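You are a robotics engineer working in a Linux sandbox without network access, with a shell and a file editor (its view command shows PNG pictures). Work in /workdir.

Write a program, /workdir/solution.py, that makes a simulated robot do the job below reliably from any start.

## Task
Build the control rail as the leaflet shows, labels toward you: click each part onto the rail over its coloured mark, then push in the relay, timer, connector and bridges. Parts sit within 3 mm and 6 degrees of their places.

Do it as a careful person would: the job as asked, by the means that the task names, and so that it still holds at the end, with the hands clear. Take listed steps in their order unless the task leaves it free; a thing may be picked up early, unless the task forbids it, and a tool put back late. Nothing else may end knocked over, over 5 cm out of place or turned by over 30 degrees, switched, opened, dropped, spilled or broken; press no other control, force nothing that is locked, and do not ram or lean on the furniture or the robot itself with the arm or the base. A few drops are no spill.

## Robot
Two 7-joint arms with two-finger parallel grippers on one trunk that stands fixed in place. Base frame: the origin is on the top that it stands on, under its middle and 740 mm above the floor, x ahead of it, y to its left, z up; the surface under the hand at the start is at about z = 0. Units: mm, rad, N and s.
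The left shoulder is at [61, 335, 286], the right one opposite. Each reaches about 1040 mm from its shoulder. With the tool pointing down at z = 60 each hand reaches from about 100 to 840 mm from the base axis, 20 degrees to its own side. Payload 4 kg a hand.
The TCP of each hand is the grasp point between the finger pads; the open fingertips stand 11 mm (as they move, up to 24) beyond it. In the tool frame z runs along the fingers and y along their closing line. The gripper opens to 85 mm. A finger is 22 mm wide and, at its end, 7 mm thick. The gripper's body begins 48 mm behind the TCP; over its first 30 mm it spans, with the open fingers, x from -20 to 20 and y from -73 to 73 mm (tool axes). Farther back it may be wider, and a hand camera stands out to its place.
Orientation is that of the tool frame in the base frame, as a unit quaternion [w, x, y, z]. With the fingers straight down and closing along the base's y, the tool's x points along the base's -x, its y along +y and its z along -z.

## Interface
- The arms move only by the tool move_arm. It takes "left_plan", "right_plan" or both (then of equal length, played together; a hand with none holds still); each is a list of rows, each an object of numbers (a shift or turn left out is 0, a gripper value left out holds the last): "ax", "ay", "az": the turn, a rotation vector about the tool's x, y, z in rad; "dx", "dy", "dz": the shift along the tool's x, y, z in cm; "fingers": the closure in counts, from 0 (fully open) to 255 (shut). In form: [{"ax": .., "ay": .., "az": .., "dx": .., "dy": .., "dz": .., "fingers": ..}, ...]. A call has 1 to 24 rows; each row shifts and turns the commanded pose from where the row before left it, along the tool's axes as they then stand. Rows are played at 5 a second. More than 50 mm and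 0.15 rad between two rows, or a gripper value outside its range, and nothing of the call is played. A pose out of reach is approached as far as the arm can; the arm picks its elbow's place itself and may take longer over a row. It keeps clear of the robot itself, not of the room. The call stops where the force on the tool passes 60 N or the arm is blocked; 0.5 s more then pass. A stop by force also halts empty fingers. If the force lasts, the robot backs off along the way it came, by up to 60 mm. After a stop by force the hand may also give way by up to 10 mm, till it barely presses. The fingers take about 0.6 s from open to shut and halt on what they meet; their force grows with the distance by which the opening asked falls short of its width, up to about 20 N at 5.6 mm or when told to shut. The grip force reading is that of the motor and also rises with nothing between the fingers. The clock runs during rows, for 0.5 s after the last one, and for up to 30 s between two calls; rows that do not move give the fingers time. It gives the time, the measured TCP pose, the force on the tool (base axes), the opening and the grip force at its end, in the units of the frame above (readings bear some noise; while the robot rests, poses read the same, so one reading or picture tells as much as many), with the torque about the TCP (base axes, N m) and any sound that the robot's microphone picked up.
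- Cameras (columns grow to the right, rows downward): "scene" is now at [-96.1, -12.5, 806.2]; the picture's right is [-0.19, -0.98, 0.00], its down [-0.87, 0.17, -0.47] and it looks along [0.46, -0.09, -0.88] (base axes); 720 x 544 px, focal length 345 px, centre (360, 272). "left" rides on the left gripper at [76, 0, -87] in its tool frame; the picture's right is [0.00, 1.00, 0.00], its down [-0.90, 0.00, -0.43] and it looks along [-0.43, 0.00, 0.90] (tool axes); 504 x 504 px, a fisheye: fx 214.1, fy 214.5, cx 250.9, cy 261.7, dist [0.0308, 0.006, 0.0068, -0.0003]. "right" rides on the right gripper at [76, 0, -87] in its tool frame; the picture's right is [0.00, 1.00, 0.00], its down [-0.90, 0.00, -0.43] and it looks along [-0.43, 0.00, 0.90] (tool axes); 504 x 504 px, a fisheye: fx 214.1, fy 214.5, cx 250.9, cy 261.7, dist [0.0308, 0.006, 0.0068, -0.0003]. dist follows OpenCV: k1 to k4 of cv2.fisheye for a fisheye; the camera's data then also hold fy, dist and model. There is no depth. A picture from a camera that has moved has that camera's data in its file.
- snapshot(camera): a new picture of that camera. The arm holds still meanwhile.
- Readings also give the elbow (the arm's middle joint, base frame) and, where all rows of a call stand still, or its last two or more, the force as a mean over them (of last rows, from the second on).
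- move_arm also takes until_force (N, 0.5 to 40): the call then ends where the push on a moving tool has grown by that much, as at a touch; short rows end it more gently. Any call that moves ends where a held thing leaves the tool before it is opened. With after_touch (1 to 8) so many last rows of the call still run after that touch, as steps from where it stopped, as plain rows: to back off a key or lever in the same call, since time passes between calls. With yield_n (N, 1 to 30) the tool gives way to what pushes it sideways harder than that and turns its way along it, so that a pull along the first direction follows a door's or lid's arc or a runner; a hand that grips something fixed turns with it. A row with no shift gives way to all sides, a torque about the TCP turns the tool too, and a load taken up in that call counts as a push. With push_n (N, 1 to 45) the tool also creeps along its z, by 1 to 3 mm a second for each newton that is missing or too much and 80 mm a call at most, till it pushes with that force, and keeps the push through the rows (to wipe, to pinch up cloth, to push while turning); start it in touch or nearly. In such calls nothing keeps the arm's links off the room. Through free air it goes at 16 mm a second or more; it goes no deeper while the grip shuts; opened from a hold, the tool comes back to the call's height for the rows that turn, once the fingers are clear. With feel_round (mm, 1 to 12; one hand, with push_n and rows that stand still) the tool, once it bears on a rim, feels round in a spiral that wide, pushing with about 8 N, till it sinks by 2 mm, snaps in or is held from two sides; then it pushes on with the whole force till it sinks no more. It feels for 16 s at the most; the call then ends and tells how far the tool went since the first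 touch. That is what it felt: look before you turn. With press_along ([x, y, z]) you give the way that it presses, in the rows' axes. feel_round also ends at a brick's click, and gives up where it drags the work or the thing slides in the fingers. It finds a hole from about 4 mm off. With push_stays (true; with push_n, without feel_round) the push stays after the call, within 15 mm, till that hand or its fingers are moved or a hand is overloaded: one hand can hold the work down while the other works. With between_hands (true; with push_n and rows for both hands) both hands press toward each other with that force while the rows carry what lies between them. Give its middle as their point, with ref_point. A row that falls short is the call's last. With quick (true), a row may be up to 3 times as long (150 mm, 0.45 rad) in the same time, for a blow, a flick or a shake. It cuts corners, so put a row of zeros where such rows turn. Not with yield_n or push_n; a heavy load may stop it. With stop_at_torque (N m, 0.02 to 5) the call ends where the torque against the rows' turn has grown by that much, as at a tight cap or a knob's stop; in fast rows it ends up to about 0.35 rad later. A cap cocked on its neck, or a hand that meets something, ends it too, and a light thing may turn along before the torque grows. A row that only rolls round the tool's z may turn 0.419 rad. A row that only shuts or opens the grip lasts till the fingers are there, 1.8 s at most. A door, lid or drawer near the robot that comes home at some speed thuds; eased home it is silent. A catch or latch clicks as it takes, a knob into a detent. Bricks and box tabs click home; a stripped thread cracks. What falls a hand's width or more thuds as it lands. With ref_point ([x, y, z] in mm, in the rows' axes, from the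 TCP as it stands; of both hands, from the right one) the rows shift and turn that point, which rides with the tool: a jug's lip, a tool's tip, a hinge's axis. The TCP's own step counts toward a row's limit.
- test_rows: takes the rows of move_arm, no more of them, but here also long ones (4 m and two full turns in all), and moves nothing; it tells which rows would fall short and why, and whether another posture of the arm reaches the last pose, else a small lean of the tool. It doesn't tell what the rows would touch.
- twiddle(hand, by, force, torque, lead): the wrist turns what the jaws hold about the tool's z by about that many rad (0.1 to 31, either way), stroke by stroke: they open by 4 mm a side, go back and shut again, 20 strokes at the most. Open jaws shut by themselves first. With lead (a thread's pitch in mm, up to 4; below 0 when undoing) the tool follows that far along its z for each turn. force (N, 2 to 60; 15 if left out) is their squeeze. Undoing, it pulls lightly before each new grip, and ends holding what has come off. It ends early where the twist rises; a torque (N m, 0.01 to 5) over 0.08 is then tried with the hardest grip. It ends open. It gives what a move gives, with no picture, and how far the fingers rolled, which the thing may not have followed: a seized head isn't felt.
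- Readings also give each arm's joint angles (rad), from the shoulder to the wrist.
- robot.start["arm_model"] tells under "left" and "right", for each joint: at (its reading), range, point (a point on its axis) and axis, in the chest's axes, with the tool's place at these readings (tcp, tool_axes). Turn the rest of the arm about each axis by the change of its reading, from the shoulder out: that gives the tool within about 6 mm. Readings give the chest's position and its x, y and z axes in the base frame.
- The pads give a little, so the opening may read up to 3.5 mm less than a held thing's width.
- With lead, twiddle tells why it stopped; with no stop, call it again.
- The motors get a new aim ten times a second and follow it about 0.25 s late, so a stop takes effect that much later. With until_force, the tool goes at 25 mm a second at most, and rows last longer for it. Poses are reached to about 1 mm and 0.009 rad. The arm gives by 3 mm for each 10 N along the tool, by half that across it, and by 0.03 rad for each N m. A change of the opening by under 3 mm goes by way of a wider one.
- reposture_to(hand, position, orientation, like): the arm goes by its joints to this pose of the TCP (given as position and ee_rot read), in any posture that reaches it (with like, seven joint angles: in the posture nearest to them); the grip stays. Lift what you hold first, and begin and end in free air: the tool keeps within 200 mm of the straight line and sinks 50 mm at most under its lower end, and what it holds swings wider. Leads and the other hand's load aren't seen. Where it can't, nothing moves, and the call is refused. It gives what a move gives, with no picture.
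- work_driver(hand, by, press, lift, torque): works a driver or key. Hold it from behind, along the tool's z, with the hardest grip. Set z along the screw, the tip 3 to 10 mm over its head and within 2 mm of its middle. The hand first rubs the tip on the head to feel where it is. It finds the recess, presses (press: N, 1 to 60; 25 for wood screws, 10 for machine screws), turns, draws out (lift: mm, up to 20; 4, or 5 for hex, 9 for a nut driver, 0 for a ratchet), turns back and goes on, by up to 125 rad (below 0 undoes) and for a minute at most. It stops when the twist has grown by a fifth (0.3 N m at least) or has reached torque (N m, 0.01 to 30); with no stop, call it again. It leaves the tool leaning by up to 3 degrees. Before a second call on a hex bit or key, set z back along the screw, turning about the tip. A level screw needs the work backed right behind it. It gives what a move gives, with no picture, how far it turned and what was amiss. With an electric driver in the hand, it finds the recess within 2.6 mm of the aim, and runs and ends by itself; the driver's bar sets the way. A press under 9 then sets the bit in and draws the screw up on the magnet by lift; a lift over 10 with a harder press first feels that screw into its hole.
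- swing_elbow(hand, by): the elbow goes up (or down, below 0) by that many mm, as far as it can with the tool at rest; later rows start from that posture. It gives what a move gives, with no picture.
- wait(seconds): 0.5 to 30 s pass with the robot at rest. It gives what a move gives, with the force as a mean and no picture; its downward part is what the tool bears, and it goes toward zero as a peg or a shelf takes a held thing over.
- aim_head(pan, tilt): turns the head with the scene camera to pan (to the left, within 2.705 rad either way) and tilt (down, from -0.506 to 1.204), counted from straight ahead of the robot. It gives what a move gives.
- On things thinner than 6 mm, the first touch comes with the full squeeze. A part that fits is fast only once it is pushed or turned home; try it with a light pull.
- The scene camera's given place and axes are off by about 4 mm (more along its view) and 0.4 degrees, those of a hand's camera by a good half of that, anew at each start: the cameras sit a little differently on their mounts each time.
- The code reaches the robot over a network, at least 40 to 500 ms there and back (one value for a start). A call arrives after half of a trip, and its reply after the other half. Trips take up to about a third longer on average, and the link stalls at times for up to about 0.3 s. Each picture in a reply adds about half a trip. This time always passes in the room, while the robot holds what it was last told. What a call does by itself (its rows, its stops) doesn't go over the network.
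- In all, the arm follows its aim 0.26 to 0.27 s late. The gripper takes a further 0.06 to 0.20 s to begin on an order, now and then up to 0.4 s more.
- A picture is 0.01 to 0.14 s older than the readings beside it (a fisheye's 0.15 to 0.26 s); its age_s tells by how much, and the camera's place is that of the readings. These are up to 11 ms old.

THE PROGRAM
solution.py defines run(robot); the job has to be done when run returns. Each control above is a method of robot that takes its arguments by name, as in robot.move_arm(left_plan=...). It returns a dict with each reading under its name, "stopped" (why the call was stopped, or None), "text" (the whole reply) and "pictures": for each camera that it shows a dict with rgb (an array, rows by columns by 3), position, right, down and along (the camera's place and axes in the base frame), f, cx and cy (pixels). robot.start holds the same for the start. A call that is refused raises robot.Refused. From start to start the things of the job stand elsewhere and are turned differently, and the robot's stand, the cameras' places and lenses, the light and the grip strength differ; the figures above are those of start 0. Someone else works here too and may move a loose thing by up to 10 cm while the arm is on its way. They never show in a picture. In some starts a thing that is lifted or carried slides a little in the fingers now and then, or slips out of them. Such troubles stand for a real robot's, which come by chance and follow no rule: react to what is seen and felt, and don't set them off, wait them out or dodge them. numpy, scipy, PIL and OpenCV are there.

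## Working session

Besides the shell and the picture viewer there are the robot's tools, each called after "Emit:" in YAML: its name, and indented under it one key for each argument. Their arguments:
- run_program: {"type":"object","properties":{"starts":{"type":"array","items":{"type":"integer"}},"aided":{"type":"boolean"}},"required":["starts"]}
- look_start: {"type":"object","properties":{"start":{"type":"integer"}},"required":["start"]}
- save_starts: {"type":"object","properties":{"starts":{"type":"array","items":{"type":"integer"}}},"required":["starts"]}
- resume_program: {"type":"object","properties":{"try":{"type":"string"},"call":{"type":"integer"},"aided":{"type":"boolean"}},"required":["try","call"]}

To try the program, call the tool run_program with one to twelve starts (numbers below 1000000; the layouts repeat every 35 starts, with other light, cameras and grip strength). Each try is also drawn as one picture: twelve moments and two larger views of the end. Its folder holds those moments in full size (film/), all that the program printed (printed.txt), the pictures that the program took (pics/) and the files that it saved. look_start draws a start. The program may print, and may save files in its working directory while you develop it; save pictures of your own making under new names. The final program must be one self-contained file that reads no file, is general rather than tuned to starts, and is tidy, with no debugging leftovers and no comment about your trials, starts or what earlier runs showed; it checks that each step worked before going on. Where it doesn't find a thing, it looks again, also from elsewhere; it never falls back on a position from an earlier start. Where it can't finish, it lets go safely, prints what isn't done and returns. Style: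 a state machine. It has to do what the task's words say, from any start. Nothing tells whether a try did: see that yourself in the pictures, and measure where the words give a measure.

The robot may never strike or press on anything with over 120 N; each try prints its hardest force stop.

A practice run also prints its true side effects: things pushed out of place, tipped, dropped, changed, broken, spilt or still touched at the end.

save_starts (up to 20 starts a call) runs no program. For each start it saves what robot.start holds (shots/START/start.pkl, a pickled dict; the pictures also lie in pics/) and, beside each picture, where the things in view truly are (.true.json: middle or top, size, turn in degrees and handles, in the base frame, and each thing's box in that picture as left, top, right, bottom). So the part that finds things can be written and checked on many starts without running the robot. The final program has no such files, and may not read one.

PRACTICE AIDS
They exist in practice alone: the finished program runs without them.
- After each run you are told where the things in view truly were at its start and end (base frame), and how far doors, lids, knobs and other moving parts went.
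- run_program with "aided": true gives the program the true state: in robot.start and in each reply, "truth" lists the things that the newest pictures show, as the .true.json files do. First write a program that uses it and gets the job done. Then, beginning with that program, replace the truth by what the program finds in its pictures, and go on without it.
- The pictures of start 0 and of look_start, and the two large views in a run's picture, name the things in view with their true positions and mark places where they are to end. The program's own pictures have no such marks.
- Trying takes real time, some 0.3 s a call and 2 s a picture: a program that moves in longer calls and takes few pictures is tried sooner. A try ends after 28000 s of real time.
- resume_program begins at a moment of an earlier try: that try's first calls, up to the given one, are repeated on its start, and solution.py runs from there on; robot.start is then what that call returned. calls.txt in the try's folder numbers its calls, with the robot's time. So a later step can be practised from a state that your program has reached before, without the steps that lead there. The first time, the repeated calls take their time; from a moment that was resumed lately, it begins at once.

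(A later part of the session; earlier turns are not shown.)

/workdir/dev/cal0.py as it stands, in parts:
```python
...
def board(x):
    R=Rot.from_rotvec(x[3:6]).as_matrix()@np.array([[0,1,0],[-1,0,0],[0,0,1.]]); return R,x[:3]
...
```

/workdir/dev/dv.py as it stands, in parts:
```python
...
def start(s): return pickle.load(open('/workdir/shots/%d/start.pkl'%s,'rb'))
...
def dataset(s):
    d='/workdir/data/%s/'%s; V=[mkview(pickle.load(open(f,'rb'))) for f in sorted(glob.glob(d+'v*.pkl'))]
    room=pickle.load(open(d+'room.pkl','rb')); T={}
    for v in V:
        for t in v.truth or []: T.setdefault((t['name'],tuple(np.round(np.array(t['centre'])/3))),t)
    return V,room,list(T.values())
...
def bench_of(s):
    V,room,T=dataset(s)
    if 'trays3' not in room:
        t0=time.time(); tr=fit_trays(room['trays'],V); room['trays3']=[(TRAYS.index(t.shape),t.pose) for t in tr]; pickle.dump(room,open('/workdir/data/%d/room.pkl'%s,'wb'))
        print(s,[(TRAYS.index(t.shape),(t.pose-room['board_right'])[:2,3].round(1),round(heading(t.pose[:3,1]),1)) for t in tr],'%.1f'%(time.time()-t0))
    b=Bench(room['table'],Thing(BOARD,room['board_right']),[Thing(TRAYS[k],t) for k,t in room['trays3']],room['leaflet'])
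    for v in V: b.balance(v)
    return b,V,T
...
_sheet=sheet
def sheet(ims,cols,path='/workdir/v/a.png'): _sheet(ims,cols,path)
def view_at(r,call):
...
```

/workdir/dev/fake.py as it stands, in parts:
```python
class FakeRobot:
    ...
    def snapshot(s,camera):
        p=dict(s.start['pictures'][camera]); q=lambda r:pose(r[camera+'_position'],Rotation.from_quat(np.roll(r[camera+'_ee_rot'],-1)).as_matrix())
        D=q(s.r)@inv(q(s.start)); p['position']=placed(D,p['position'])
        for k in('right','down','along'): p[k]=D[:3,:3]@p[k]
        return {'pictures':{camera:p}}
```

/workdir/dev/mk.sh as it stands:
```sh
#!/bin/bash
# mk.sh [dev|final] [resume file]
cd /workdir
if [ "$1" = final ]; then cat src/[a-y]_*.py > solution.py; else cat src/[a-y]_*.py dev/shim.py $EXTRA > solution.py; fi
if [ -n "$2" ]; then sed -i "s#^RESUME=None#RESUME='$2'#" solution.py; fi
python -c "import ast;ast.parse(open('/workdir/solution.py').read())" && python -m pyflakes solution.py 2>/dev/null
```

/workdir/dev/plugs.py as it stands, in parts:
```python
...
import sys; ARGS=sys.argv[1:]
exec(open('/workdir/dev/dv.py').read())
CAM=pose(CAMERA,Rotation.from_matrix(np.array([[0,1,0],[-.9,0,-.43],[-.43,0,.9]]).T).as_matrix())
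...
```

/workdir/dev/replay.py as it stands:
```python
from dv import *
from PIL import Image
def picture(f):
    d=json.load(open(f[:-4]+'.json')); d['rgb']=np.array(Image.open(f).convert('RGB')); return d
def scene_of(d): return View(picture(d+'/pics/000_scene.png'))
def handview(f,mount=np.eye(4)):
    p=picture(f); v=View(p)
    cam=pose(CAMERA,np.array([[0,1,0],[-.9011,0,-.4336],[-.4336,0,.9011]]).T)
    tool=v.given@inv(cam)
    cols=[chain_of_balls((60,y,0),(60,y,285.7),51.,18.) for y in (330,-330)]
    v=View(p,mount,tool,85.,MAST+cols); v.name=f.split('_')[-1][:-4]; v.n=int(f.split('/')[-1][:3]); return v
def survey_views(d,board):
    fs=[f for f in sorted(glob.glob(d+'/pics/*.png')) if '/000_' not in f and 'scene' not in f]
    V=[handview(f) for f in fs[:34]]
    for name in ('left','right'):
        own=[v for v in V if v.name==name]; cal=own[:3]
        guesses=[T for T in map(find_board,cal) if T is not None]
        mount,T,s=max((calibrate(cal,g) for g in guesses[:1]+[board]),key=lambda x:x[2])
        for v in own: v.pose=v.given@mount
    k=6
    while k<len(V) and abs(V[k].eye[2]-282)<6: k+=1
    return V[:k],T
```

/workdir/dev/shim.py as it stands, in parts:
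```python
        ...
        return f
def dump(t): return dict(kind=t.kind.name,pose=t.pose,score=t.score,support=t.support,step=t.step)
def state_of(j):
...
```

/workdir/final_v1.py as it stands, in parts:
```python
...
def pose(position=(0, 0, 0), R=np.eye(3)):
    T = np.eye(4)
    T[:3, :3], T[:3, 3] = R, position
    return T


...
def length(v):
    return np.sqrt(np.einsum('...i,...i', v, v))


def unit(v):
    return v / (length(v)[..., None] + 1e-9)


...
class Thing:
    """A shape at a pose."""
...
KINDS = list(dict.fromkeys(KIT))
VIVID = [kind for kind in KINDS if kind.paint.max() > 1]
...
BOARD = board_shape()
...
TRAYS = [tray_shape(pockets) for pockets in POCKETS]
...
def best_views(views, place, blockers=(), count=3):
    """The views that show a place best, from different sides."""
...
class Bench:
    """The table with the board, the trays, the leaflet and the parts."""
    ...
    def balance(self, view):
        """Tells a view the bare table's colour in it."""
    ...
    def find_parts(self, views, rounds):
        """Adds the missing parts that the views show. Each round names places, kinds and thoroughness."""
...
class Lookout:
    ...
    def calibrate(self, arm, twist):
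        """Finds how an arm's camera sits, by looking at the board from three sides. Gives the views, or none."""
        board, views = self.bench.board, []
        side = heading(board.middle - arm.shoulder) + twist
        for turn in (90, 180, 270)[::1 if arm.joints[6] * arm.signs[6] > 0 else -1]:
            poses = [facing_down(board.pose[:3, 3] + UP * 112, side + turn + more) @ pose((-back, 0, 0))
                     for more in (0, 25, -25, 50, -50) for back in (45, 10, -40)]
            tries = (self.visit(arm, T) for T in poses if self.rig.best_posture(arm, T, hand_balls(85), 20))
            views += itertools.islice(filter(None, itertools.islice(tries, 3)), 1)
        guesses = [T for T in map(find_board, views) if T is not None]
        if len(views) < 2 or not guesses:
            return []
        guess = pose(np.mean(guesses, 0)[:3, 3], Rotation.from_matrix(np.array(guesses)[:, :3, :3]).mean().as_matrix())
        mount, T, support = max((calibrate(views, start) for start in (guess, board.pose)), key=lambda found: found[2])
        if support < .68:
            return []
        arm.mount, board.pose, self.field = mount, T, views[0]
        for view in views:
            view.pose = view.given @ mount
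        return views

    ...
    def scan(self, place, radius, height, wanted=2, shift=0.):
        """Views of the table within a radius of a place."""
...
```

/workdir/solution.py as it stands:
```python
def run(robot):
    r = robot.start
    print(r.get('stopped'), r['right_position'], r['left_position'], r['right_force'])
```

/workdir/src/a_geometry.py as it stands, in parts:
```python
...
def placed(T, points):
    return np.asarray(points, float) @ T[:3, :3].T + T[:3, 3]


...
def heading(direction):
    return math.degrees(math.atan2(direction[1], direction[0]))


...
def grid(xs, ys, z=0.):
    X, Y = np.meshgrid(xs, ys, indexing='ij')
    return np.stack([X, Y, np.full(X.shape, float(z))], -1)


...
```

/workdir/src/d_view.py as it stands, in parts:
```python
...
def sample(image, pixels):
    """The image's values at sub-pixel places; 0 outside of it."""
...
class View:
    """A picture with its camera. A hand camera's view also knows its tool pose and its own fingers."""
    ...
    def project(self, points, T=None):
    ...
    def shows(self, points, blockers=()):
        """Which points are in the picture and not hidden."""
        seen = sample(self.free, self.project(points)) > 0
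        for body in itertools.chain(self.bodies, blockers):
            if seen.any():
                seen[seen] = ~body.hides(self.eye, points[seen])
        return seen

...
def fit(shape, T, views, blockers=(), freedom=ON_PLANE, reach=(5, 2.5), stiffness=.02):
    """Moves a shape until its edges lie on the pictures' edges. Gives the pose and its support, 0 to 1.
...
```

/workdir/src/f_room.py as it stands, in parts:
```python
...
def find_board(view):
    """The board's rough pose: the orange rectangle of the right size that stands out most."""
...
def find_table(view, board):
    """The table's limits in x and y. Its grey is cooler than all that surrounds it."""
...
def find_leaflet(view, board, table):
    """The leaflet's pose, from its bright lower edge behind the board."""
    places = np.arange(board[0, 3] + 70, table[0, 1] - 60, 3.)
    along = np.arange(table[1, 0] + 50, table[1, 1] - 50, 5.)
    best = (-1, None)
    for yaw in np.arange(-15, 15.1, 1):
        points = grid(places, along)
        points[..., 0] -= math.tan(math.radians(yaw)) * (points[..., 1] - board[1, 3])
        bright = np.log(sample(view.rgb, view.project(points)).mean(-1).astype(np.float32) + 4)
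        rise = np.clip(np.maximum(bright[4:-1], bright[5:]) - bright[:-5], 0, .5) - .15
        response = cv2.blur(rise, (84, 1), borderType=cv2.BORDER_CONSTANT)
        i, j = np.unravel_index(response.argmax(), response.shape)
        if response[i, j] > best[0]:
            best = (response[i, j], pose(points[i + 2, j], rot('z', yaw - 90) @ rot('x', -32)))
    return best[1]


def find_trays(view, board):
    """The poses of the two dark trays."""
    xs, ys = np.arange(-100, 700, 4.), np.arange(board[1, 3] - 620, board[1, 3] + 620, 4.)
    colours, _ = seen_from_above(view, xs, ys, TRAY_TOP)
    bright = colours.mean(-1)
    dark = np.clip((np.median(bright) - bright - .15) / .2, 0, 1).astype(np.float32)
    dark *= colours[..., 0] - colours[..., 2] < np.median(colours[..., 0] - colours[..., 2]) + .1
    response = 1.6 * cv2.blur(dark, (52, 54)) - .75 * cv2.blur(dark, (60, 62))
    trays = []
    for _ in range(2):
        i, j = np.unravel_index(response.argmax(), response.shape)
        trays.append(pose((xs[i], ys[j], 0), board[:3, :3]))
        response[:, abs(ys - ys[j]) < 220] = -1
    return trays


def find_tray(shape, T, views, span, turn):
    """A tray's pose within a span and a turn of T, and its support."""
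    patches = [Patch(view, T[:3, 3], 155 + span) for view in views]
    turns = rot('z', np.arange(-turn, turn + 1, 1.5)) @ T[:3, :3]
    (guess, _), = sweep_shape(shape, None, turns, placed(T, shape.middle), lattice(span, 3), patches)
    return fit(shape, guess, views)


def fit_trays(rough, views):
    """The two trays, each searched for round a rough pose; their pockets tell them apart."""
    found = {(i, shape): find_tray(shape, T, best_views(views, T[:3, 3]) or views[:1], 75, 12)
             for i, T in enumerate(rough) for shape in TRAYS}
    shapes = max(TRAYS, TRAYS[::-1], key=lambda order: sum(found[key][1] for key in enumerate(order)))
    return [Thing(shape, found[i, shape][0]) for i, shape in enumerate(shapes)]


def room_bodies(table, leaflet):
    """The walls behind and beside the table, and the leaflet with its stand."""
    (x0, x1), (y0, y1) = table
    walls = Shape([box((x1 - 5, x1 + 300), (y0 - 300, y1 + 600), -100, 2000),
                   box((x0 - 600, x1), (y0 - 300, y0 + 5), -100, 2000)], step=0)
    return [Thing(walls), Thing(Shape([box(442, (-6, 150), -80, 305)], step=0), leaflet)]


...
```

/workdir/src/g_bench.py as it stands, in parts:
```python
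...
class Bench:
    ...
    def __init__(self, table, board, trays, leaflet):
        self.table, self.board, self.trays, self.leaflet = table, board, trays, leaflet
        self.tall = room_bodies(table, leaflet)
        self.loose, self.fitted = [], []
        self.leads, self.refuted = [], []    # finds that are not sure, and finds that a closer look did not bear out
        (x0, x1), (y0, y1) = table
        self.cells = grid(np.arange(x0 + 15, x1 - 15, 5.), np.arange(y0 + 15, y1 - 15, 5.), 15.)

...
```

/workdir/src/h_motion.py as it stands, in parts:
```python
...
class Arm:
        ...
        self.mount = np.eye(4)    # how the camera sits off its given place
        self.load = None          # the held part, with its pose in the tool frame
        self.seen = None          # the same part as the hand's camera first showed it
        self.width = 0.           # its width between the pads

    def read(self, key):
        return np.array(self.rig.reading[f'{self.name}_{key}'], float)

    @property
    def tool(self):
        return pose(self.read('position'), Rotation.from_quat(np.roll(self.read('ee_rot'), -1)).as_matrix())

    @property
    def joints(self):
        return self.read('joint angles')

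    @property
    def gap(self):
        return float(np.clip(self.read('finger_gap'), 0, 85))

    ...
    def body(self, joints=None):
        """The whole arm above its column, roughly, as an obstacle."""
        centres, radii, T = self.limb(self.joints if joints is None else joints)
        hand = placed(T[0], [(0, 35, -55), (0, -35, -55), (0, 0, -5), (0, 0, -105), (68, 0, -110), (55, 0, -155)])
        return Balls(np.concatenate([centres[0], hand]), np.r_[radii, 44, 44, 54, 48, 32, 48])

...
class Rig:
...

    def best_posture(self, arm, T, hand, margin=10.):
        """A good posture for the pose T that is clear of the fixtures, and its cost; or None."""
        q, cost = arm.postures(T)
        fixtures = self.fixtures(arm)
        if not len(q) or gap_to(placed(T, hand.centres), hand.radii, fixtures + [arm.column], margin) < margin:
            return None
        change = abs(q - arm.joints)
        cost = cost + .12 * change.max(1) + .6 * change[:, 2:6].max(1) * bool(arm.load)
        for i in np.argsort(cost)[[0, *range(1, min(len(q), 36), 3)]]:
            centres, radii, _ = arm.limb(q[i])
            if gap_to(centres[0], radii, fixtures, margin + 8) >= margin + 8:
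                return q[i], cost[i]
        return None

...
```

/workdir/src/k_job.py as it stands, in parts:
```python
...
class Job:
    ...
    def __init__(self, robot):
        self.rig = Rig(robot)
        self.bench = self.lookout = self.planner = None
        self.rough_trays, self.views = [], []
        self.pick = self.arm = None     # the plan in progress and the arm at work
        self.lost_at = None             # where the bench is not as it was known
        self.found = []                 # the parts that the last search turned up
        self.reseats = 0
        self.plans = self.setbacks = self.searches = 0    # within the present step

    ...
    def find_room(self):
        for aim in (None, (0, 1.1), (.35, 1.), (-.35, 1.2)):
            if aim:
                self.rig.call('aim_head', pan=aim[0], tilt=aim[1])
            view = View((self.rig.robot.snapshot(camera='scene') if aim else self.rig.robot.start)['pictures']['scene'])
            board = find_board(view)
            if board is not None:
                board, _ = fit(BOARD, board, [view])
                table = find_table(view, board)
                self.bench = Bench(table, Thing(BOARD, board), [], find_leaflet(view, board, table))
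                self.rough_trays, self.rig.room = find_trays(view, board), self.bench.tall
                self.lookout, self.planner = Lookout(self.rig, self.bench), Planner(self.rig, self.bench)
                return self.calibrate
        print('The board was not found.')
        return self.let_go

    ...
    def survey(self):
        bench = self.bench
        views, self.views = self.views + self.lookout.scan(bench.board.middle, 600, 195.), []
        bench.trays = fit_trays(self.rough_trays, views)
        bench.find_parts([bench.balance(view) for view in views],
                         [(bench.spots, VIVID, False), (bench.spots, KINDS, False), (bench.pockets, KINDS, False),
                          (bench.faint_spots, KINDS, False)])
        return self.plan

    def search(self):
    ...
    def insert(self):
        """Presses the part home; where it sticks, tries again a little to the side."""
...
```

Emit:
resume_program:
  try: "026_start1056"
  call: 198

```text
start 1056: the program ran to its end; ended at 333 s after 0 calls; force stops 0; side effects: rail modules is still touched; rail socket black is still touched; picture: runs/031_start1056/film.png
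truly, at the start (base frame, mm): red bridge middle [446.0, -31.0, 5.0], turned -166.0 degrees; red bridge middle [515.0, 216.0, 5.0], turned 62.0 degrees; blue bridge middle [105.0, 86.0, 5.0], turned 169.0 degrees; power supply middle [539.0, -523.0, 28.0], turned -175.0 degrees; circuit breaker middle [391.0, -607.0, 32.0], turned 74.0 degrees; black relay socket middle [159.0, -410.0, 14.0], turned 5.0 degrees; teal timer socket middle [428.0, -236.0, 14.0], turned -15.0 degrees; grey rail terminal middle [139.0, -136.0, 23.0], turned 87.0 degrees; grey rail terminal middle [249.0, 274.0, 23.0], turned -68.0 degrees; grey rail terminal middle [174.0, 32.0, 23.0], turned -165.0 degrees; grey rail terminal middle [398.0, 258.0, 23.0], turned -38.0 degrees; blue rail terminal middle [429.0, -126.0, 23.0], turned -111.0 degrees; blue rail terminal middle [217.0, 191.0, 23.0], turned 29.0 degrees; green rail terminal middle [556.0, 133.0, 23.0], turned -40.0 degrees; green rail terminal middle [200.0, -141.0, 23.0], turned 153.0 degrees; end stop middle [412.0, -78.0, 19.0], turned 96.0 degrees
truly, at the end (base frame, mm): red bridge middle [446.0, -31.0, 5.0], turned -166.0 degrees; red bridge middle [515.0, 216.0, 5.0], turned 62.0 degrees; blue bridge middle [105.0, 86.0, 5.0], turned 169.0 degrees; power supply middle [310.0, -88.0, 42.0], turned -90.0 degrees; circuit breaker middle [310.0, -118.0, 45.0], turned -90.0 degrees; black relay socket middle [429.0, -473.0, 30.0], turned 45.0 degrees; teal timer socket middle [428.0, -236.0, 14.0], turned -15.0 degrees; grey rail terminal middle [139.0, -136.0, 23.0], turned 87.0 degrees; grey rail terminal middle [249.0, 274.0, 23.0], turned -68.0 degrees; grey rail terminal middle [174.0, 32.0, 23.0], turned -165.0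 degrees; grey rail terminal middle [398.0, 258.0, 23.0], turned -38.0 degrees; blue rail terminal middle [429.0, -126.0, 23.0], turned -111.0 degrees; blue rail terminal middle [217.0, 191.0, 23.0], turned 29.0 degrees; green rail terminal middle [556.0, 133.0, 23.0], turned -40.0 degrees; green rail terminal middle [200.0, -141.0, 23.0], turned 153.0 degrees; end stop middle [412.0, -78.0, 19.0], turned 96.0 degrees
stopped in row 13 (right hand): the force on the tool changed by as much as was asked; the commanded pose now lies on the row's line, as far along as the tool got [423.8, -477.6, 36.1] [210.8, 156.2, 194.7] [1.0, 0.2, 0.7]
```

Emit:
resume_program:
  try: "026_start1056"
  call: 213

```text
start 1056: the program ran to its end; ended at 351 s after 0 calls; force stops 0; side effects: rail modules is still touched; rail socket black is still touched; picture: runs/032_start1056/film.png
truly, at the start (base frame, mm): red bridge middle [446.0, -31.0, 5.0], turned -166.0 degrees; red bridge middle [515.0, 216.0, 5.0], turned 62.0 degrees; blue bridge middle [105.0, 86.0, 5.0], turned 169.0 degrees; power supply middle [539.0, -523.0, 28.0], turned -175.0 degrees; circuit breaker middle [391.0, -607.0, 32.0], turned 74.0 degrees; black relay socket middle [159.0, -410.0, 14.0], turned 5.0 degrees; teal timer socket middle [428.0, -236.0, 14.0], turned -15.0 degrees; grey rail terminal middle [139.0, -136.0, 23.0], turned 87.0 degrees; grey rail terminal middle [249.0, 274.0, 23.0], turned -68.0 degrees; grey rail terminal middle [174.0, 32.0, 23.0], turned -165.0 degrees; grey rail terminal middle [398.0, 258.0, 23.0], turned -38.0 degrees; blue rail terminal middle [429.0, -126.0, 23.0], turned -111.0 degrees; blue rail terminal middle [217.0, 191.0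, 23.0], turned 29.0 degrees; green rail terminal middle [556.0, 133.0, 23.0], turned -40.0 degrees; green rail terminal middle [200.0, -141.0, 23.0], turned 153.0 degrees; end stop middle [412.0, -78.0, 19.0], turned 96.0 degrees
truly, at the end (base frame, mm): red bridge middle [446.0, -31.0, 5.0], turned -166.0 degrees; red bridge middle [515.0, 216.0, 5.0], turned 62.0 degrees; blue bridge middle [105.0, 86.0, 5.0], turned 169.0 degrees; power supply middle [310.0, -88.0, 42.0], turned -90.0 degrees; circuit breaker middle [310.0, -118.0, 45.0], turned -90.0 degrees; black relay socket middle [431.0, -476.0, 30.0], turned 44.0 degrees; teal timer socket middle [428.0, -236.0, 14.0], turned -15.0 degrees; grey rail terminal middle [139.0, -136.0, 23.0], turned 87.0 degrees; grey rail terminal middle [249.0, 274.0, 23.0], turned -68.0 degrees; grey rail terminal middle [174.0, 32.0, 23.0], turned -165.0 degrees; grey rail terminal middle [398.0, 258.0, 23.0], turned -38.0 degrees; blue rail terminal middle [429.0, -126.0, 23.0], turned -111.0 degrees; blue rail terminal middle [217.0, 191.0, 23.0], turned 29.0 degrees; green rail terminal middle [556.0, 133.0, 23.0], turned -40.0 degrees; green rail terminal middle [200.0, -141.0, 23.0], turned 153.0 degrees; end stop middle [412.0, -78.0, 19.0], turned 96.0 degrees
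None [426.4, -480.2, 35.7] [210.8, 156.3, 194.7] [-2.1, 1.6, 30.3]
```

```bash
cd /workdir; cp final_v1.py solution.py; python - <<'E'
import re
def sub(f,a,b):
    s=open(f).read(); assert s.count(a)==1,(f,a,s.count(a)); open(f,'w').write(s.replace(a,b))
# head view with the arms masked
sub('src/d_view.py','''    @property
    def eye(self):
        return self.pose[:3, 3]
''','''    def mask(self, centres, radius):
        """Leaves out the pixels that a group of spheres covers."""
        directions = unit(np.array([d for d in itertools.product((-1., 0., 1.), repeat=3) if any(d)]))
        skin = (centres[:, None] + directions * radius).reshape(-1, 3)
        cv2.fillConvexPoly(self.free, cv2.convexHull(self.project(skin).round().astype(np.int32)), 0)

    @property
    def eye(self):
        return self.pose[:3, 3]
''') if False else None
sub('src/h_motion.py','''    def best_posture(self, arm''','''    def head_view(self, reply):
        """The head camera's view in a reply, in which the arms hide what is behind them."""
        return View(reply['pictures']['scene'], bodies=[body for arm in self.arms for body in (arm.column, arm.body())])

    def best_posture(self, arm''')
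sub('src/k_job.py',"""            view = View((self.rig.robot.snapshot(camera='scene') if aim else self.rig.robot.start)['pictures']['scene'])
""","""            view = self.rig.head_view(self.rig.robot.snapshot(camera='scene') if aim else self.rig.robot.start)
""")
sub('src/f_room.py','''    """The leaflet's pose, from its bright lower edge behind the board."""''','''    """The leaflet's pose, from its bright lower edge behind the board, which may go on where it is hidden."""''')
sub('src/f_room.py','''        response = cv2.blur(rise, (84, 1)''','''        rise *= view.shows(points[2:-3].reshape(-1, 3)).reshape(rise.shape)
        response = cv2.blur(rise, (84, 1)''')
s=open('src/f_room.py').read()
a=s.index('def find_trays('); b=s.index('def find_tray(')
s=s[:a]+'''def dark_squares(views, cells, blockers):
    """The middles of the two darkest areas of a tray's size among the table's cells."""
    points = cells.reshape(-1, 3)
    total, weight = np.zeros(len(points)), np.full(len(points), .1)
    for view in views:
        near = np.flatnonzero(length(points - view.eye) < 1.8 * view.eye[2])
        near = near[view.shows(points[near], blockers)]
        colours = np.log(sample(view.rgb, view.project(points[near])) + 6.) - view.white
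        total[near] += np.clip((-colours.mean(1) - .15) / .2, 0, 1) * (colours[:, 0] - colours[:, 2] < .1)
        weight[near] += 1
    dark = (total / weight).reshape(cells.shape[:2])
    response = (1.6 * cv2.blur(dark, (41, 43)) - .75 * cv2.blur(dark, (48, 50))).ravel()
    for _ in range(2):
        middle = points[response.argmax()] * (1, 1, 0)
        response[abs(points - middle).max(1) < 190] = -1
        yield middle


'''+s[b:]
a=s.index('def fit_trays('); b=s.index('def room_bodies(')
s=s[:a]+'''def fit_trays(rough, views):
    """The two trays, each searched for round a rough pose; their pockets tell them apart. None if either is unsure."""
    found = {(i, shape): find_tray(shape, T, best_views(views, T[:3, 3]) or views[:1], 75, 12)
             for i, T in enumerate(rough) for shape in TRAYS}
    shapes = max(TRAYS, TRAYS[::-1], key=lambda order: sum(found[key][1] for key in enumerate(order)))
    if min(found[key][1] for key in enumerate(shapes)) < .35:
        return None
    return [Thing(shape, found[i, shape][0]) for i, shape in enumerate(shapes)]


'''+s[b:]
open('src/f_room.py','w').write(s)
sub('src/k_job.py','''                self.rough_trays, self.rig.room = find_trays(view, board), self.bench.tall
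''','''                self.rig.room = self.bench.tall
''')
sub('src/k_job.py','''        self.rough_trays, self.views = [], []
''','''        self.views, self.surveys = [], 0    # of the bench as it was found
''')
sub('src/k_job.py','''        bench = self.bench
        views, self.views = self.views + self.lookout.scan(bench.board.middle, 600, 195.), []
        bench.trays = fit_trays(self.rough_trays, views)
        bench.find_parts([bench.balance(view) for view in views],
                         [(bench.spots, VIVID, False), (bench.spots, KINDS, False), (bench.pockets, KINDS, False),
                          (bench.faint_spots, KINDS, False)])
        return self.plan
''','''        """Looks over the whole table for the trays, from other places where that fails, and then for the parts."""
        bench, views = self.bench, self.views
        views += self.lookout.scan(bench.board.middle, 600, 195. - 20 * self.surveys, shift=27. * self.surveys)
        self.surveys += 1
        rough = [pose(middle, bench.board.pose[:3, :3]) for middle in dark_squares(views, bench.cells, bench.tall[1:])]
        bench.trays = fit_trays(rough, views)
        if not bench.trays:
            print('The trays were not found.')
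            return self.survey if self.surveys < 3 else self.let_go
        bench.find_parts([bench.balance(view) for view in views],
                         [(bench.spots, VIVID, False), (bench.spots, KINDS, False), (bench.pockets, KINDS, False),
                          (bench.faint_spots, KINDS, False)])
        return self.plan
''')
sub('src/f_room.py',"""None if either is unsure.""","""No tray if one is unsure.""")
sub('src/f_room.py',"""< .35:
        return None""","""< .35:
        return []""")
E
diff -r bak_src_0345 src | grep -c '^[<>]'; awk 'length>120{print FILENAME": "FNR}' src/*.py
cat > /tmp/t5.py <<'E'
import sys; sys.path.insert(0,'/workdir/dev')
from replay import *
from multiprocessing import Pool
def f(d):
    if '/data/' in d:
        V,room,_=dataset(int(d.split('/')[-1])); T=room['board_right']; t,l=room['table'],room['leaflet']
    else:
        v=scene_of(d); b=find_board(v); b,_=fit(BOARD,b,[v]); t=find_table(v,b); l=find_leaflet(v,b,t); V,T=survey_views(d,b)
        if len(V)<20: return d[-13:]+' (short replay)'
    B=Bench(t,Thing(BOARD,T),[],l)
    for v in V: B.balance(v)
    t0=time.process_time(); rough=[pose(m,T[:3,:3]) for m in dark_squares(V,B.cells,B.tall[1:])]; t1=time.process_time()-t0
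    tr=fit_trays(rough,V)
    if not tr: return d[-13:]+' FAIL '+str([(r-T)[:2,3].round() for r in rough])
    s=[fit(t.shape,t.pose,best_views(V,t.middle) or V[:1],reach=(2.5,))[1] for t in tr]
    o=sorted(zip(rough,tr,s),key=lambda x:TRAYS.index(x[1].shape))
    return '%s '%(d[-4:])+' '.join('%d,%d err %d s%.2f'%(*(t.pose-T)[:2,3],length((r-t.pose)[:2,3]),x) for r,t,x in o)
ds=sorted(glob.glob('/workdir/runs/02[3-6]_start*'))+sorted(glob.glob('/workdir/data/*'))
with Pool(2) as p:
    for l in p.imap(f,ds): print(l,flush=True)
E
OMP_NUM_THREADS=1 OPENBLAS_NUM_THREADS=1 timeout 575 python /tmp/t5.py
```

```text
57
023_start1015 (short replay)
1016 30,293 err 5 s0.75 30,-287 err 4 s0.69
1017 28,285 err 4 s0.72 30,-286 err 21 s0.67
1018 29,293 err 4 s0.69 19,-278 err 0 s0.65
1019 29,292 err 5 s0.74 45,-275 err 6 s0.61
1020 30,292 err 4 s0.68 30,-287 err 4 s0.67
1021 29,293 err 1 s0.75 31,-286 err 9 s0.67
1022 30,293 err 3 s0.69 30,-287 err 4 s0.70
1023 30,292 err 4 s0.66 36,-282 err 7 s0.67
1024 30,291 err 3 s0.66 30,-287 err 4 s0.72
1025 30,293 err 3 s0.71 44,-274 err 4 s0.66
1026 29,293 err 6 s0.71 30,-287 err 6 s0.62
1027 31,292 err 4 s0.69 30,-286 err 5 s0.67
1028 30,291 err 6 s0.66 31,-282 err 3 s0.68
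1029 30,294 err 4 s0.68 23,-293 err 5 s0.61
1030 30,293 err 3 s0.68 30,-286 err 3 s0.68
1031 29,293 err 3 s0.74 30,-287 err 11 s0.72
1032 29,293 err 14 s0.68 29,-287 err 6 s0.71
1033 29,293 err 16 s0.73 28,-273 err 4 s0.72
024_start1034 (short replay)
1035 31,292 err 5 s0.75 30,-287 err 6 s0.61
1036 29,292 err 0 s0.71 29,-286 err 11 s0.74
1037 30,292 err 2 s0.64 45,-324 err 8 s0.62
1038 30,292 err 2 s0.68 29,-287 err 6 s0.65
1039 30,293 err 6 s0.62 31,-286 err 3 s0.60
025_start1040 (short replay)
1041 31,292 err 0 s0.63 30,-286 err 1 s0.64
1042 29,293 err 5 s0.72 30,-287 err 2 s0.71
1043 30,291 err 5 s0.67 32,-287 err 3 s0.69
1044 30,292 err 4 s0.55 30,-287 err 3 s0.73
1045 29,293 err 29 s0.69 30,-287 err 6 s0.70
1046 29,293 err 5 s0.65 51,-282 err 3 s0.67
1047 31,293 err 2 s0.68 -29,-277 err 5 s0.72
025_start1048 (short replay)
1049 31,293 err 12 s0.75 30,-286 err 5 s0.58
1051 29,293 err 5 s0.62 30,-287 err 0 s0.64
1052 28,284 err 7 s0.75 30,-286 err 20 s0.74
1053 30,294 err 6 s0.68 19,-278 err 2 s0.62
1054 30,292 err 7 s0.66 45,-275 err 5 s0.61
1055 28,292 err 4 s0.46 30,-287 err 3 s0.68
1056 30,291 err 0 s0.72 30,-287 err 4 s0.67
1059 31,292 err 2 s0.74 30,-287 err 3 s0.70
1060 31,293 err 5 s0.70 44,-274 err 4 s0.68
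ta/0 31,293 err 1 s0.74 30,-287 err 5 s0.61
a/10 31,292 err 9 s0.67 44,-274 err 1 s0.68
a/13 30,293 err 6 s0.68 31,-282 err 4 s0.72
a/19 31,292 err 4 s0.70 30,-287 err 4 s0.63
ta/2 30,285 err 10 s0.70 30,-286 err 12 s0.62
a/21 29,292 err 1 s0.74 30,-286 err 6 s0.65
a/22 29,293 err 4 s0.75 45,-324 err 7 s0.57
a/23 31,293 err 0 s0.61 30,-287 err 6 s0.68
a/26 29,292 err 14 s0.68 30,-287 err 4 s0.74
a/27 30,292 err 3 s0.63 30,-287 err 8 s0.60
ta/3 29,293 err 4 s0.71 19,-279 err 2 s0.73
a/30 29,293 err 22 s0.61 30,-287 err 2 s0.67
a/31 30,292 err 4 s0.62 51,-283 err 7 s0.67
ta/5 31,292 err 3 s0.66 30,-287 err 3 s0.74
ta/8 30,292 err 5 s0.71 36,-282 err 5 s0.65
```

Emit:
save_starts:
  starts: [2001,2003,2005,2007,2009,2011,2013,2015,2017,2019,2021,2023,2025,2027,2029,2031,2033,2035,2037,2039]

```text
shots/2001: start.pkl, pics/000_scene.true.json, pics/000_right.true.json, pics/000_left.true.json
shots/2003: start.pkl, pics/000_scene.true.json, pics/000_right.true.json, pics/000_left.true.json
shots/2005: start.pkl, pics/000_scene.true.json, pics/000_right.true.json, pics/000_left.true.json
shots/2007: start.pkl, pics/000_scene.true.json, pics/000_right.true.json, pics/000_left.true.json
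shots/2009: start.pkl, pics/000_scene.true.json, pics/000_right.true.json, pics/000_left.true.json
shots/2011: start.pkl, pics/000_scene.true.json, pics/000_right.true.json, pics/000_left.true.json
shots/2013: start.pkl, pics/000_scene.true.json, pics/000_right.true.json, pics/000_left.true.json
shots/2015: start.pkl, pics/000_scene.true.json, pics/000_right.true.json, pics/000_left.true.json
shots/2017: start.pkl, pics/000_scene.true.json, pics/000_right.true.json, pics/000_left.true.json
shots/2019: start.pkl, pics/000_scene.true.json, pics/000_right.true.json, pics/000_left.true.json
shots/2021: start.pkl, pics/000_scene.true.json, pics/000_right.true.json, pics/000_left.true.json
shots/2023: start.pkl, pics/000_scene.true.json, pics/000_right.true.json, pics/000_left.true.json
shots/2025: start.pkl, pics/000_scene.true.json, pics/000_right.true.json, pics/000_left.true.json
shots/2027: start.pkl, pics/000_scene.true.json, pics/000_right.true.json, pics/000_left.true.json
shots/2029: start.pkl, pics/000_scene.true.json, pics/000_right.true.json, pics/000_left.true.json
shots/2031: start.pkl, pics/000_scene.true.json, pics/000_right.true.json, pics/000_left.true.json
shots/2033: start.pkl, pics/000_scene.true.json, pics/000_right.true.json, pics/000_left.true.json
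shots/2035: start.pkl, pics/000_scene.true.json, pics/000_right.true.json, pics/000_left.true.json
shots/2037: start.pkl, pics/000_scene.true.json, pics/000_right.true.json, pics/000_left.true.json
shots/2039: start.pkl, pics/000_scene.true.json, pics/000_right.true.json, pics/000_left.true.json
```

Emit:
save_starts:
  starts: [2041,2043,2045,2047,2049,2051,2053,2055,2057,2059,2061,2063,2065,2067,2069,2071,2106,2141,2176,2211]

```text
shots/2041: start.pkl, pics/000_scene.true.json, pics/000_right.true.json, pics/000_left.true.json
shots/2043: start.pkl, pics/000_scene.true.json, pics/000_right.true.json, pics/000_left.true.json
shots/2045: start.pkl, pics/000_scene.true.json, pics/000_right.true.json, pics/000_left.true.json
shots/2047: start.pkl, pics/000_scene.true.json, pics/000_right.true.json, pics/000_left.true.json
shots/2049: start.pkl, pics/000_scene.true.json, pics/000_right.true.json, pics/000_left.true.json
shots/2051: start.pkl, pics/000_scene.true.json, pics/000_right.true.json, pics/000_left.true.json
shots/2053: start.pkl, pics/000_scene.true.json, pics/000_right.true.json, pics/000_left.true.json
shots/2055: start.pkl, pics/000_scene.true.json, pics/000_right.true.json, pics/000_left.true.json
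shots/2057: start.pkl, pics/000_scene.true.json, pics/000_right.true.json, pics/000_left.true.json
shots/2059: start.pkl, pics/000_scene.true.json, pics/000_right.true.json, pics/000_left.true.json
shots/2061: start.pkl, pics/000_scene.true.json, pics/000_right.true.json, pics/000_left.true.json
shots/2063: start.pkl, pics/000_scene.true.json, pics/000_right.true.json, pics/000_left.true.json
shots/2065: start.pkl, pics/000_scene.true.json, pics/000_right.true.json, pics/000_left.true.json
shots/2067: start.pkl, pics/000_scene.true.json, pics/000_right.true.json, pics/000_left.true.json
shots/2069: start.pkl, pics/000_scene.true.json, pics/000_right.true.json, pics/000_left.true.json
shots/2071: start.pkl, pics/000_scene.true.json, pics/000_right.true.json, pics/000_left.true.json
shots/2106: start.pkl, pics/000_scene.true.json, pics/000_right.true.json, pics/000_left.true.json
shots/2141: start.pkl, pics/000_scene.true.json, pics/000_right.true.json, pics/000_left.true.json
shots/2176: start.pkl, pics/000_scene.true.json, pics/000_right.true.json, pics/000_left.true.json
shots/2211: start.pkl, pics/000_scene.true.json, pics/000_right.true.json, pics/000_left.true.json
```

```bash
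cd /workdir; cat > /tmp/t6.py <<'E'
import sys; sys.path.insert(0,'/workdir/dev')
from replay import *
class R: pass
rows={}
for d in sorted(glob.glob('/workdir/shots/*')):
    s=int(d.split('/')[-1]); r=R(); r.start=start(s); rig=Rig(r)
    out=[]
    for v in (View(r.start['pictures']['scene']),rig.head_view(r.start)):
        b=find_board(v)
        if b is None: print(s,'no board'); break
        b,sup=fit(BOARD,b,[v]); t=find_table(v,b); t0=time.process_time(); l=find_leaflet(v,b,t); dt=time.process_time()-t0
        out.append((v,b,t,l,sup))
    if len(out)==2: rows[s]=out
print('cpu',dt)
def vec(o): v,b,t,l,sup=o; return np.r_[b[:2,3],t[0]-b[0,3],t[1]-b[1,3],l[:2,3]-b[:2,3],heading(l[:3,0])]
bad=[]
for k,name in enumerate(('old','new')):
    dev={}
    for m in range(35):
        Rr={s:vec(o[k]) for s,o in rows.items() if s%35==m}; med=np.median([vec(o[j]) for s,o in rows.items() if s%35==m for j in (0,1)],0)
        for s,r in Rr.items(): dev[s]=r-med
    D=np.array(list(dev.values())); print(name,'max dev',abs(D).max(0).round(), 'leaflet y >12:',{s:int(d[7]) for s,d in dev.items() if abs(d[7])>12})
    bad+=[s for s,d in dev.items() if abs(d[7])>12]
ims=[]
for s in list(dict.fromkeys(bad+[1056,29,42,31,18,12,1091,2106]))[:8]:
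    v=rows[s][1][0]; im=v.rgb.copy()
    for k,c in ((0,(255,0,0)),(1,(0,255,0))):
        l=rows[s][k][3]; P=v.project(placed(l,np.array([(-221,0,0),(221,0,0),(221,0,305),(-221,0,305.)]))).round().astype(np.int32); cv2.polylines(im,[P],True,c,1)
    G=grid(np.arange(-100,700,12.),np.arange(-800,800,12.),0).reshape(-1,3)
    for p in v.project(G[~v.shows(G)]): cv2.circle(im,tuple(int(x) for x in p),0,(0,0,255),-1)
    cv2.putText(im,str(s),(160,30),0,.8,(255,255,0),2); ims.append(im[:380,140:620,::-1])
cv2.imwrite('/workdir/v/a.png',np.vstack([np.hstack(ims[:4]),np.hstack(ims[4:])]))
E
OMP_NUM_THREADS=1 timeout 570 python /tmp/t6.py
```

```text
cpu 2.016145914000049
old max dev [12. 10.  5.  9. 15.  8.  4. 51.  1.] leaflet y >12: {1056: 50}
new max dev [12. 10.  5.  9. 15.  8.  5.  8.  2.] leaflet y >12: {}Traceback (most recent call last):
  File "/tmp/t6.py", line 26, in <module>
    v=rows[s][1][0]; im=v.rgb.copy()
      ~~~~^^^
KeyError: 42
```

View /workdir/v/a.png

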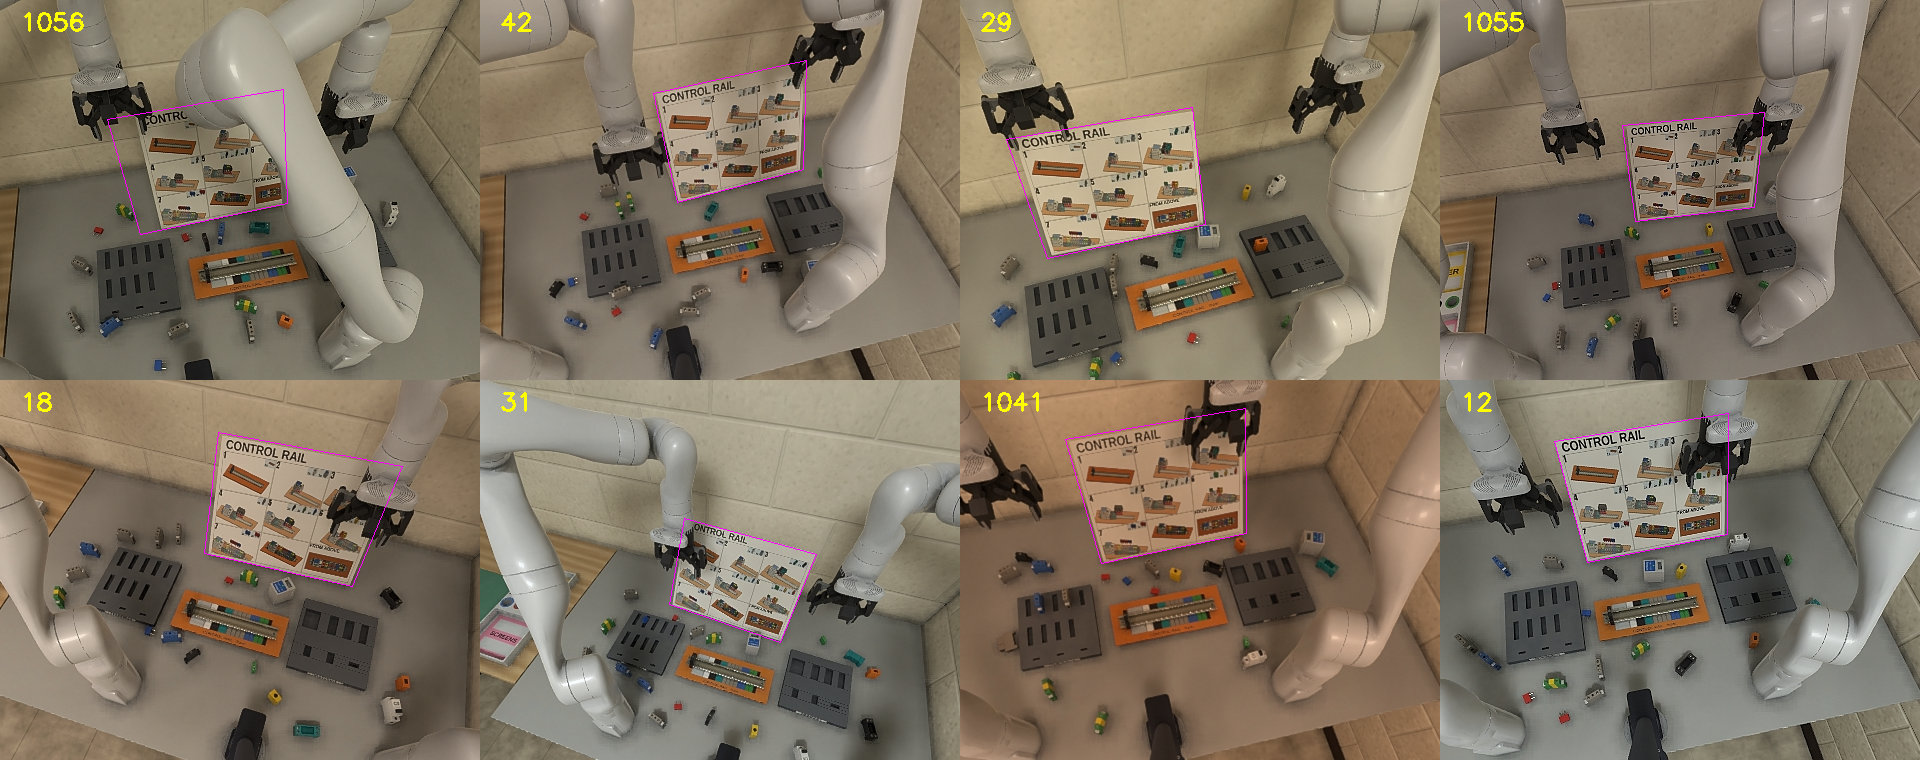

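```bash
cd /workdir; python - <<'E'
s=open('src/k_job.py').read()
a='''        if not bench.trays:
            print('The trays were not found.')
            return self.survey if self.surveys < 3 else self.let_go
'''
b='''        if not bench.trays and self.surveys < 3:
            return self.survey
        if not bench.trays:
            print('The trays were not found.')
            return self.let_go
'''
assert a in s; open('src/k_job.py','w').write(s.replace(a,b))
E
dev/mk.sh final; diff final_v1.py solution.py; cat > dev/lint.py <<'E'
import ast,re,builtins,symtable,collections
src=open('/workdir/solution.py').read(); tree=ast.parse(src)
top=symtable.symtable(src,'s','exec'); G={s.get_name() for s in top.get_symbols() if s.is_assigned() or s.is_imported() or s.is_namespace()}
def walk(t):
    for s in t.get_symbols():
        if s.is_global() and s.is_referenced() and s.get_name() not in G and not hasattr(builtins,s.get_name()): print('undefined',t.get_name(),s.get_name())
    for c in t.get_children(): walk(c)
walk(top)
used=collections.Counter(n.id for n in ast.walk(tree) if isinstance(n,ast.Name) and isinstance(n.ctx,ast.Load))
attrs=collections.Counter(n.attr for n in ast.walk(tree) if isinstance(n,ast.Attribute) and isinstance(n.ctx,ast.Load))
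print('unused globals',[g for g in G if not used[g] and g!='run' and not g.startswith('__')])
print('unused methods',[f.name for c in ast.walk(tree) if isinstance(c,ast.ClassDef) for f in c.body if isinstance(f,ast.FunctionDef) and not attrs[f.name] and not f.name.startswith('__') and f"'{f.name}'" not in src])
print('unread attributes',{n.attr for n in ast.walk(tree) if isinstance(n,ast.Attribute) and isinstance(n.ctx,ast.Store) and not attrs[n.attr]})
for f in ast.walk(tree):
    if isinstance(f,ast.FunctionDef):
        L={n.id for n in ast.walk(f) if isinstance(n,ast.Name) and isinstance(n.ctx,ast.Load)}
        S={n.id for n in ast.walk(f) if isinstance(n,ast.Name) and isinstance(n.ctx,ast.Store)}|{a.arg for a in f.args.args}
        if S-L-{'_','self'}: print('unused locals',f.name,S-L-{'_','self'})
print('long',[i+1 for i,l in enumerate(src.split('\n')) if len(l)>120])
E
python dev/lint.py
```

```text
741c741
<     """The leaflet's pose, from its bright lower edge behind the board."""
---
>     """The leaflet's pose, from its bright lower edge behind the board, which may go on where it is hidden."""
749a750
>         rise *= view.shows(points[2:-3].reshape(-1, 3)).reshape(rise.shape)
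757,765c758,769
< def find_trays(view, board):
<     """The poses of the two dark trays."""
<     xs, ys = np.arange(-100, 700, 4.), np.arange(board[1, 3] - 620, board[1, 3] + 620, 4.)
<     colours, _ = seen_from_above(view, xs, ys, TRAY_TOP)
<     bright = colours.mean(-1)
<     dark = np.clip((np.median(bright) - bright - .15) / .2, 0, 1).astype(np.float32)
<     dark *= colours[..., 0] - colours[..., 2] < np.median(colours[..., 0] - colours[..., 2]) + .1
<     response = 1.6 * cv2.blur(dark, (52, 54)) - .75 * cv2.blur(dark, (60, 62))
<     trays = []
---
> def dark_squares(views, cells, blockers):
>     """The middles of the two darkest areas of a tray's size among the table's cells."""
>     points = cells.reshape(-1, 3)
>     total, weight = np.zeros(len(points)), np.full(len(points), .1)
>     for view in views:
>         near = np.flatnonzero(length(points - view.eye) < 1.8 * view.eye[2])
>         near = near[view.shows(points[near], blockers)]
>         colours = np.log(sample(view.rgb, view.project(points[near])) + 6.) - view.white
>         total[near] += np.clip((-colours.mean(1) - .15) / .2, 0, 1) * (colours[:, 0] - colours[:, 2] < .1)
>         weight[near] += 1
>     dark = (total / weight).reshape(cells.shape[:2])
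>     response = (1.6 * cv2.blur(dark, (41, 43)) - .75 * cv2.blur(dark, (48, 50))).ravel()
767,770c771,773
<         i, j = np.unravel_index(response.argmax(), response.shape)
<         trays.append(pose((xs[i], ys[j], 0), board[:3, :3]))
<         response[:, abs(ys - ys[j]) < 220] = -1
<     return trays
---
>         middle = points[response.argmax()] * (1, 1, 0)
>         response[abs(points - middle).max(1) < 190] = -1
>         yield middle
782c785
<     """The two trays, each searched for round a rough pose; their pockets tell them apart."""
---
>     """The two trays, each searched for round a rough pose; their pockets tell them apart. No tray if one is unsure."""
785a789,790
>     if min(found[key][1] for key in enumerate(shapes)) < .35:
>         return []
1312a1318,1321
>     def head_view(self, reply):
>         """The head camera's view in a reply, in which the arms hide what is behind them."""
>         return View(reply['pictures']['scene'], bodies=[body for arm in self.arms for body in (arm.column, arm.body())])
> 
1894c1903
<         self.rough_trays, self.views = [], []
---
>         self.views, self.surveys = [], 0    # of the bench as it was found
1952c1961
<             view = View((self.rig.robot.snapshot(camera='scene') if aim else self.rig.robot.start)['pictures']['scene'])
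---
>             view = self.rig.head_view(self.rig.robot.snapshot(camera='scene') if aim else self.rig.robot.start)
1958c1967
<                 self.rough_trays, self.rig.room = find_trays(view, board), self.bench.tall
---
>                 self.rig.room = self.bench.tall
1974,1976c1983,1993
<         bench = self.bench
<         views, self.views = self.views + self.lookout.scan(bench.board.middle, 600, 195.), []
<         bench.trays = fit_trays(self.rough_trays, views)
---
>         """Looks over the whole table for the trays, from other places where that fails, and then for the parts."""
>         bench, views = self.bench, self.views
>         views += self.lookout.scan(bench.board.middle, 600, 195. - 20 * self.surveys, shift=27. * self.surveys)
>         self.surveys += 1
>         rough = [pose(middle, bench.board.pose[:3, :3]) for middle in dark_squares(views, bench.cells, bench.tall[1:])]
>         bench.trays = fit_trays(rough, views)
>         if not bench.trays and self.surveys < 3:
>             return self.survey
>         if not bench.trays:
>             print('The trays were not found.')
>             return self.let_go
unused globals ['_']
unused methods []
unread attributes {'leaflet', 'table'}
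long []
```

```bash
cd /workdir; sed -i 's/        self.table, self.board, self.trays, self.leaflet = table, board, trays, leaflet/        self.board, self.trays = board, trays/' src/g_bench.py
sed -i 's/^def dump(t): /_bi=Bench.__init__\ndef bi(s,table,board,trays,leaflet): _bi(s,table,board,trays,leaflet); s.table,s.leaflet=table,leaflet\nBench.__init__=bi\ndef dump(t): /' dev/shim.py
dev/mk.sh final; python dev/lint.py; python -c "import solution"; rm -rf __pycache__; cp solution.py final_v2.py; wc -l solution.py
```

```text
unused globals ['_']
unused methods []
unread attributes set()
long []
2308 solution.py
```

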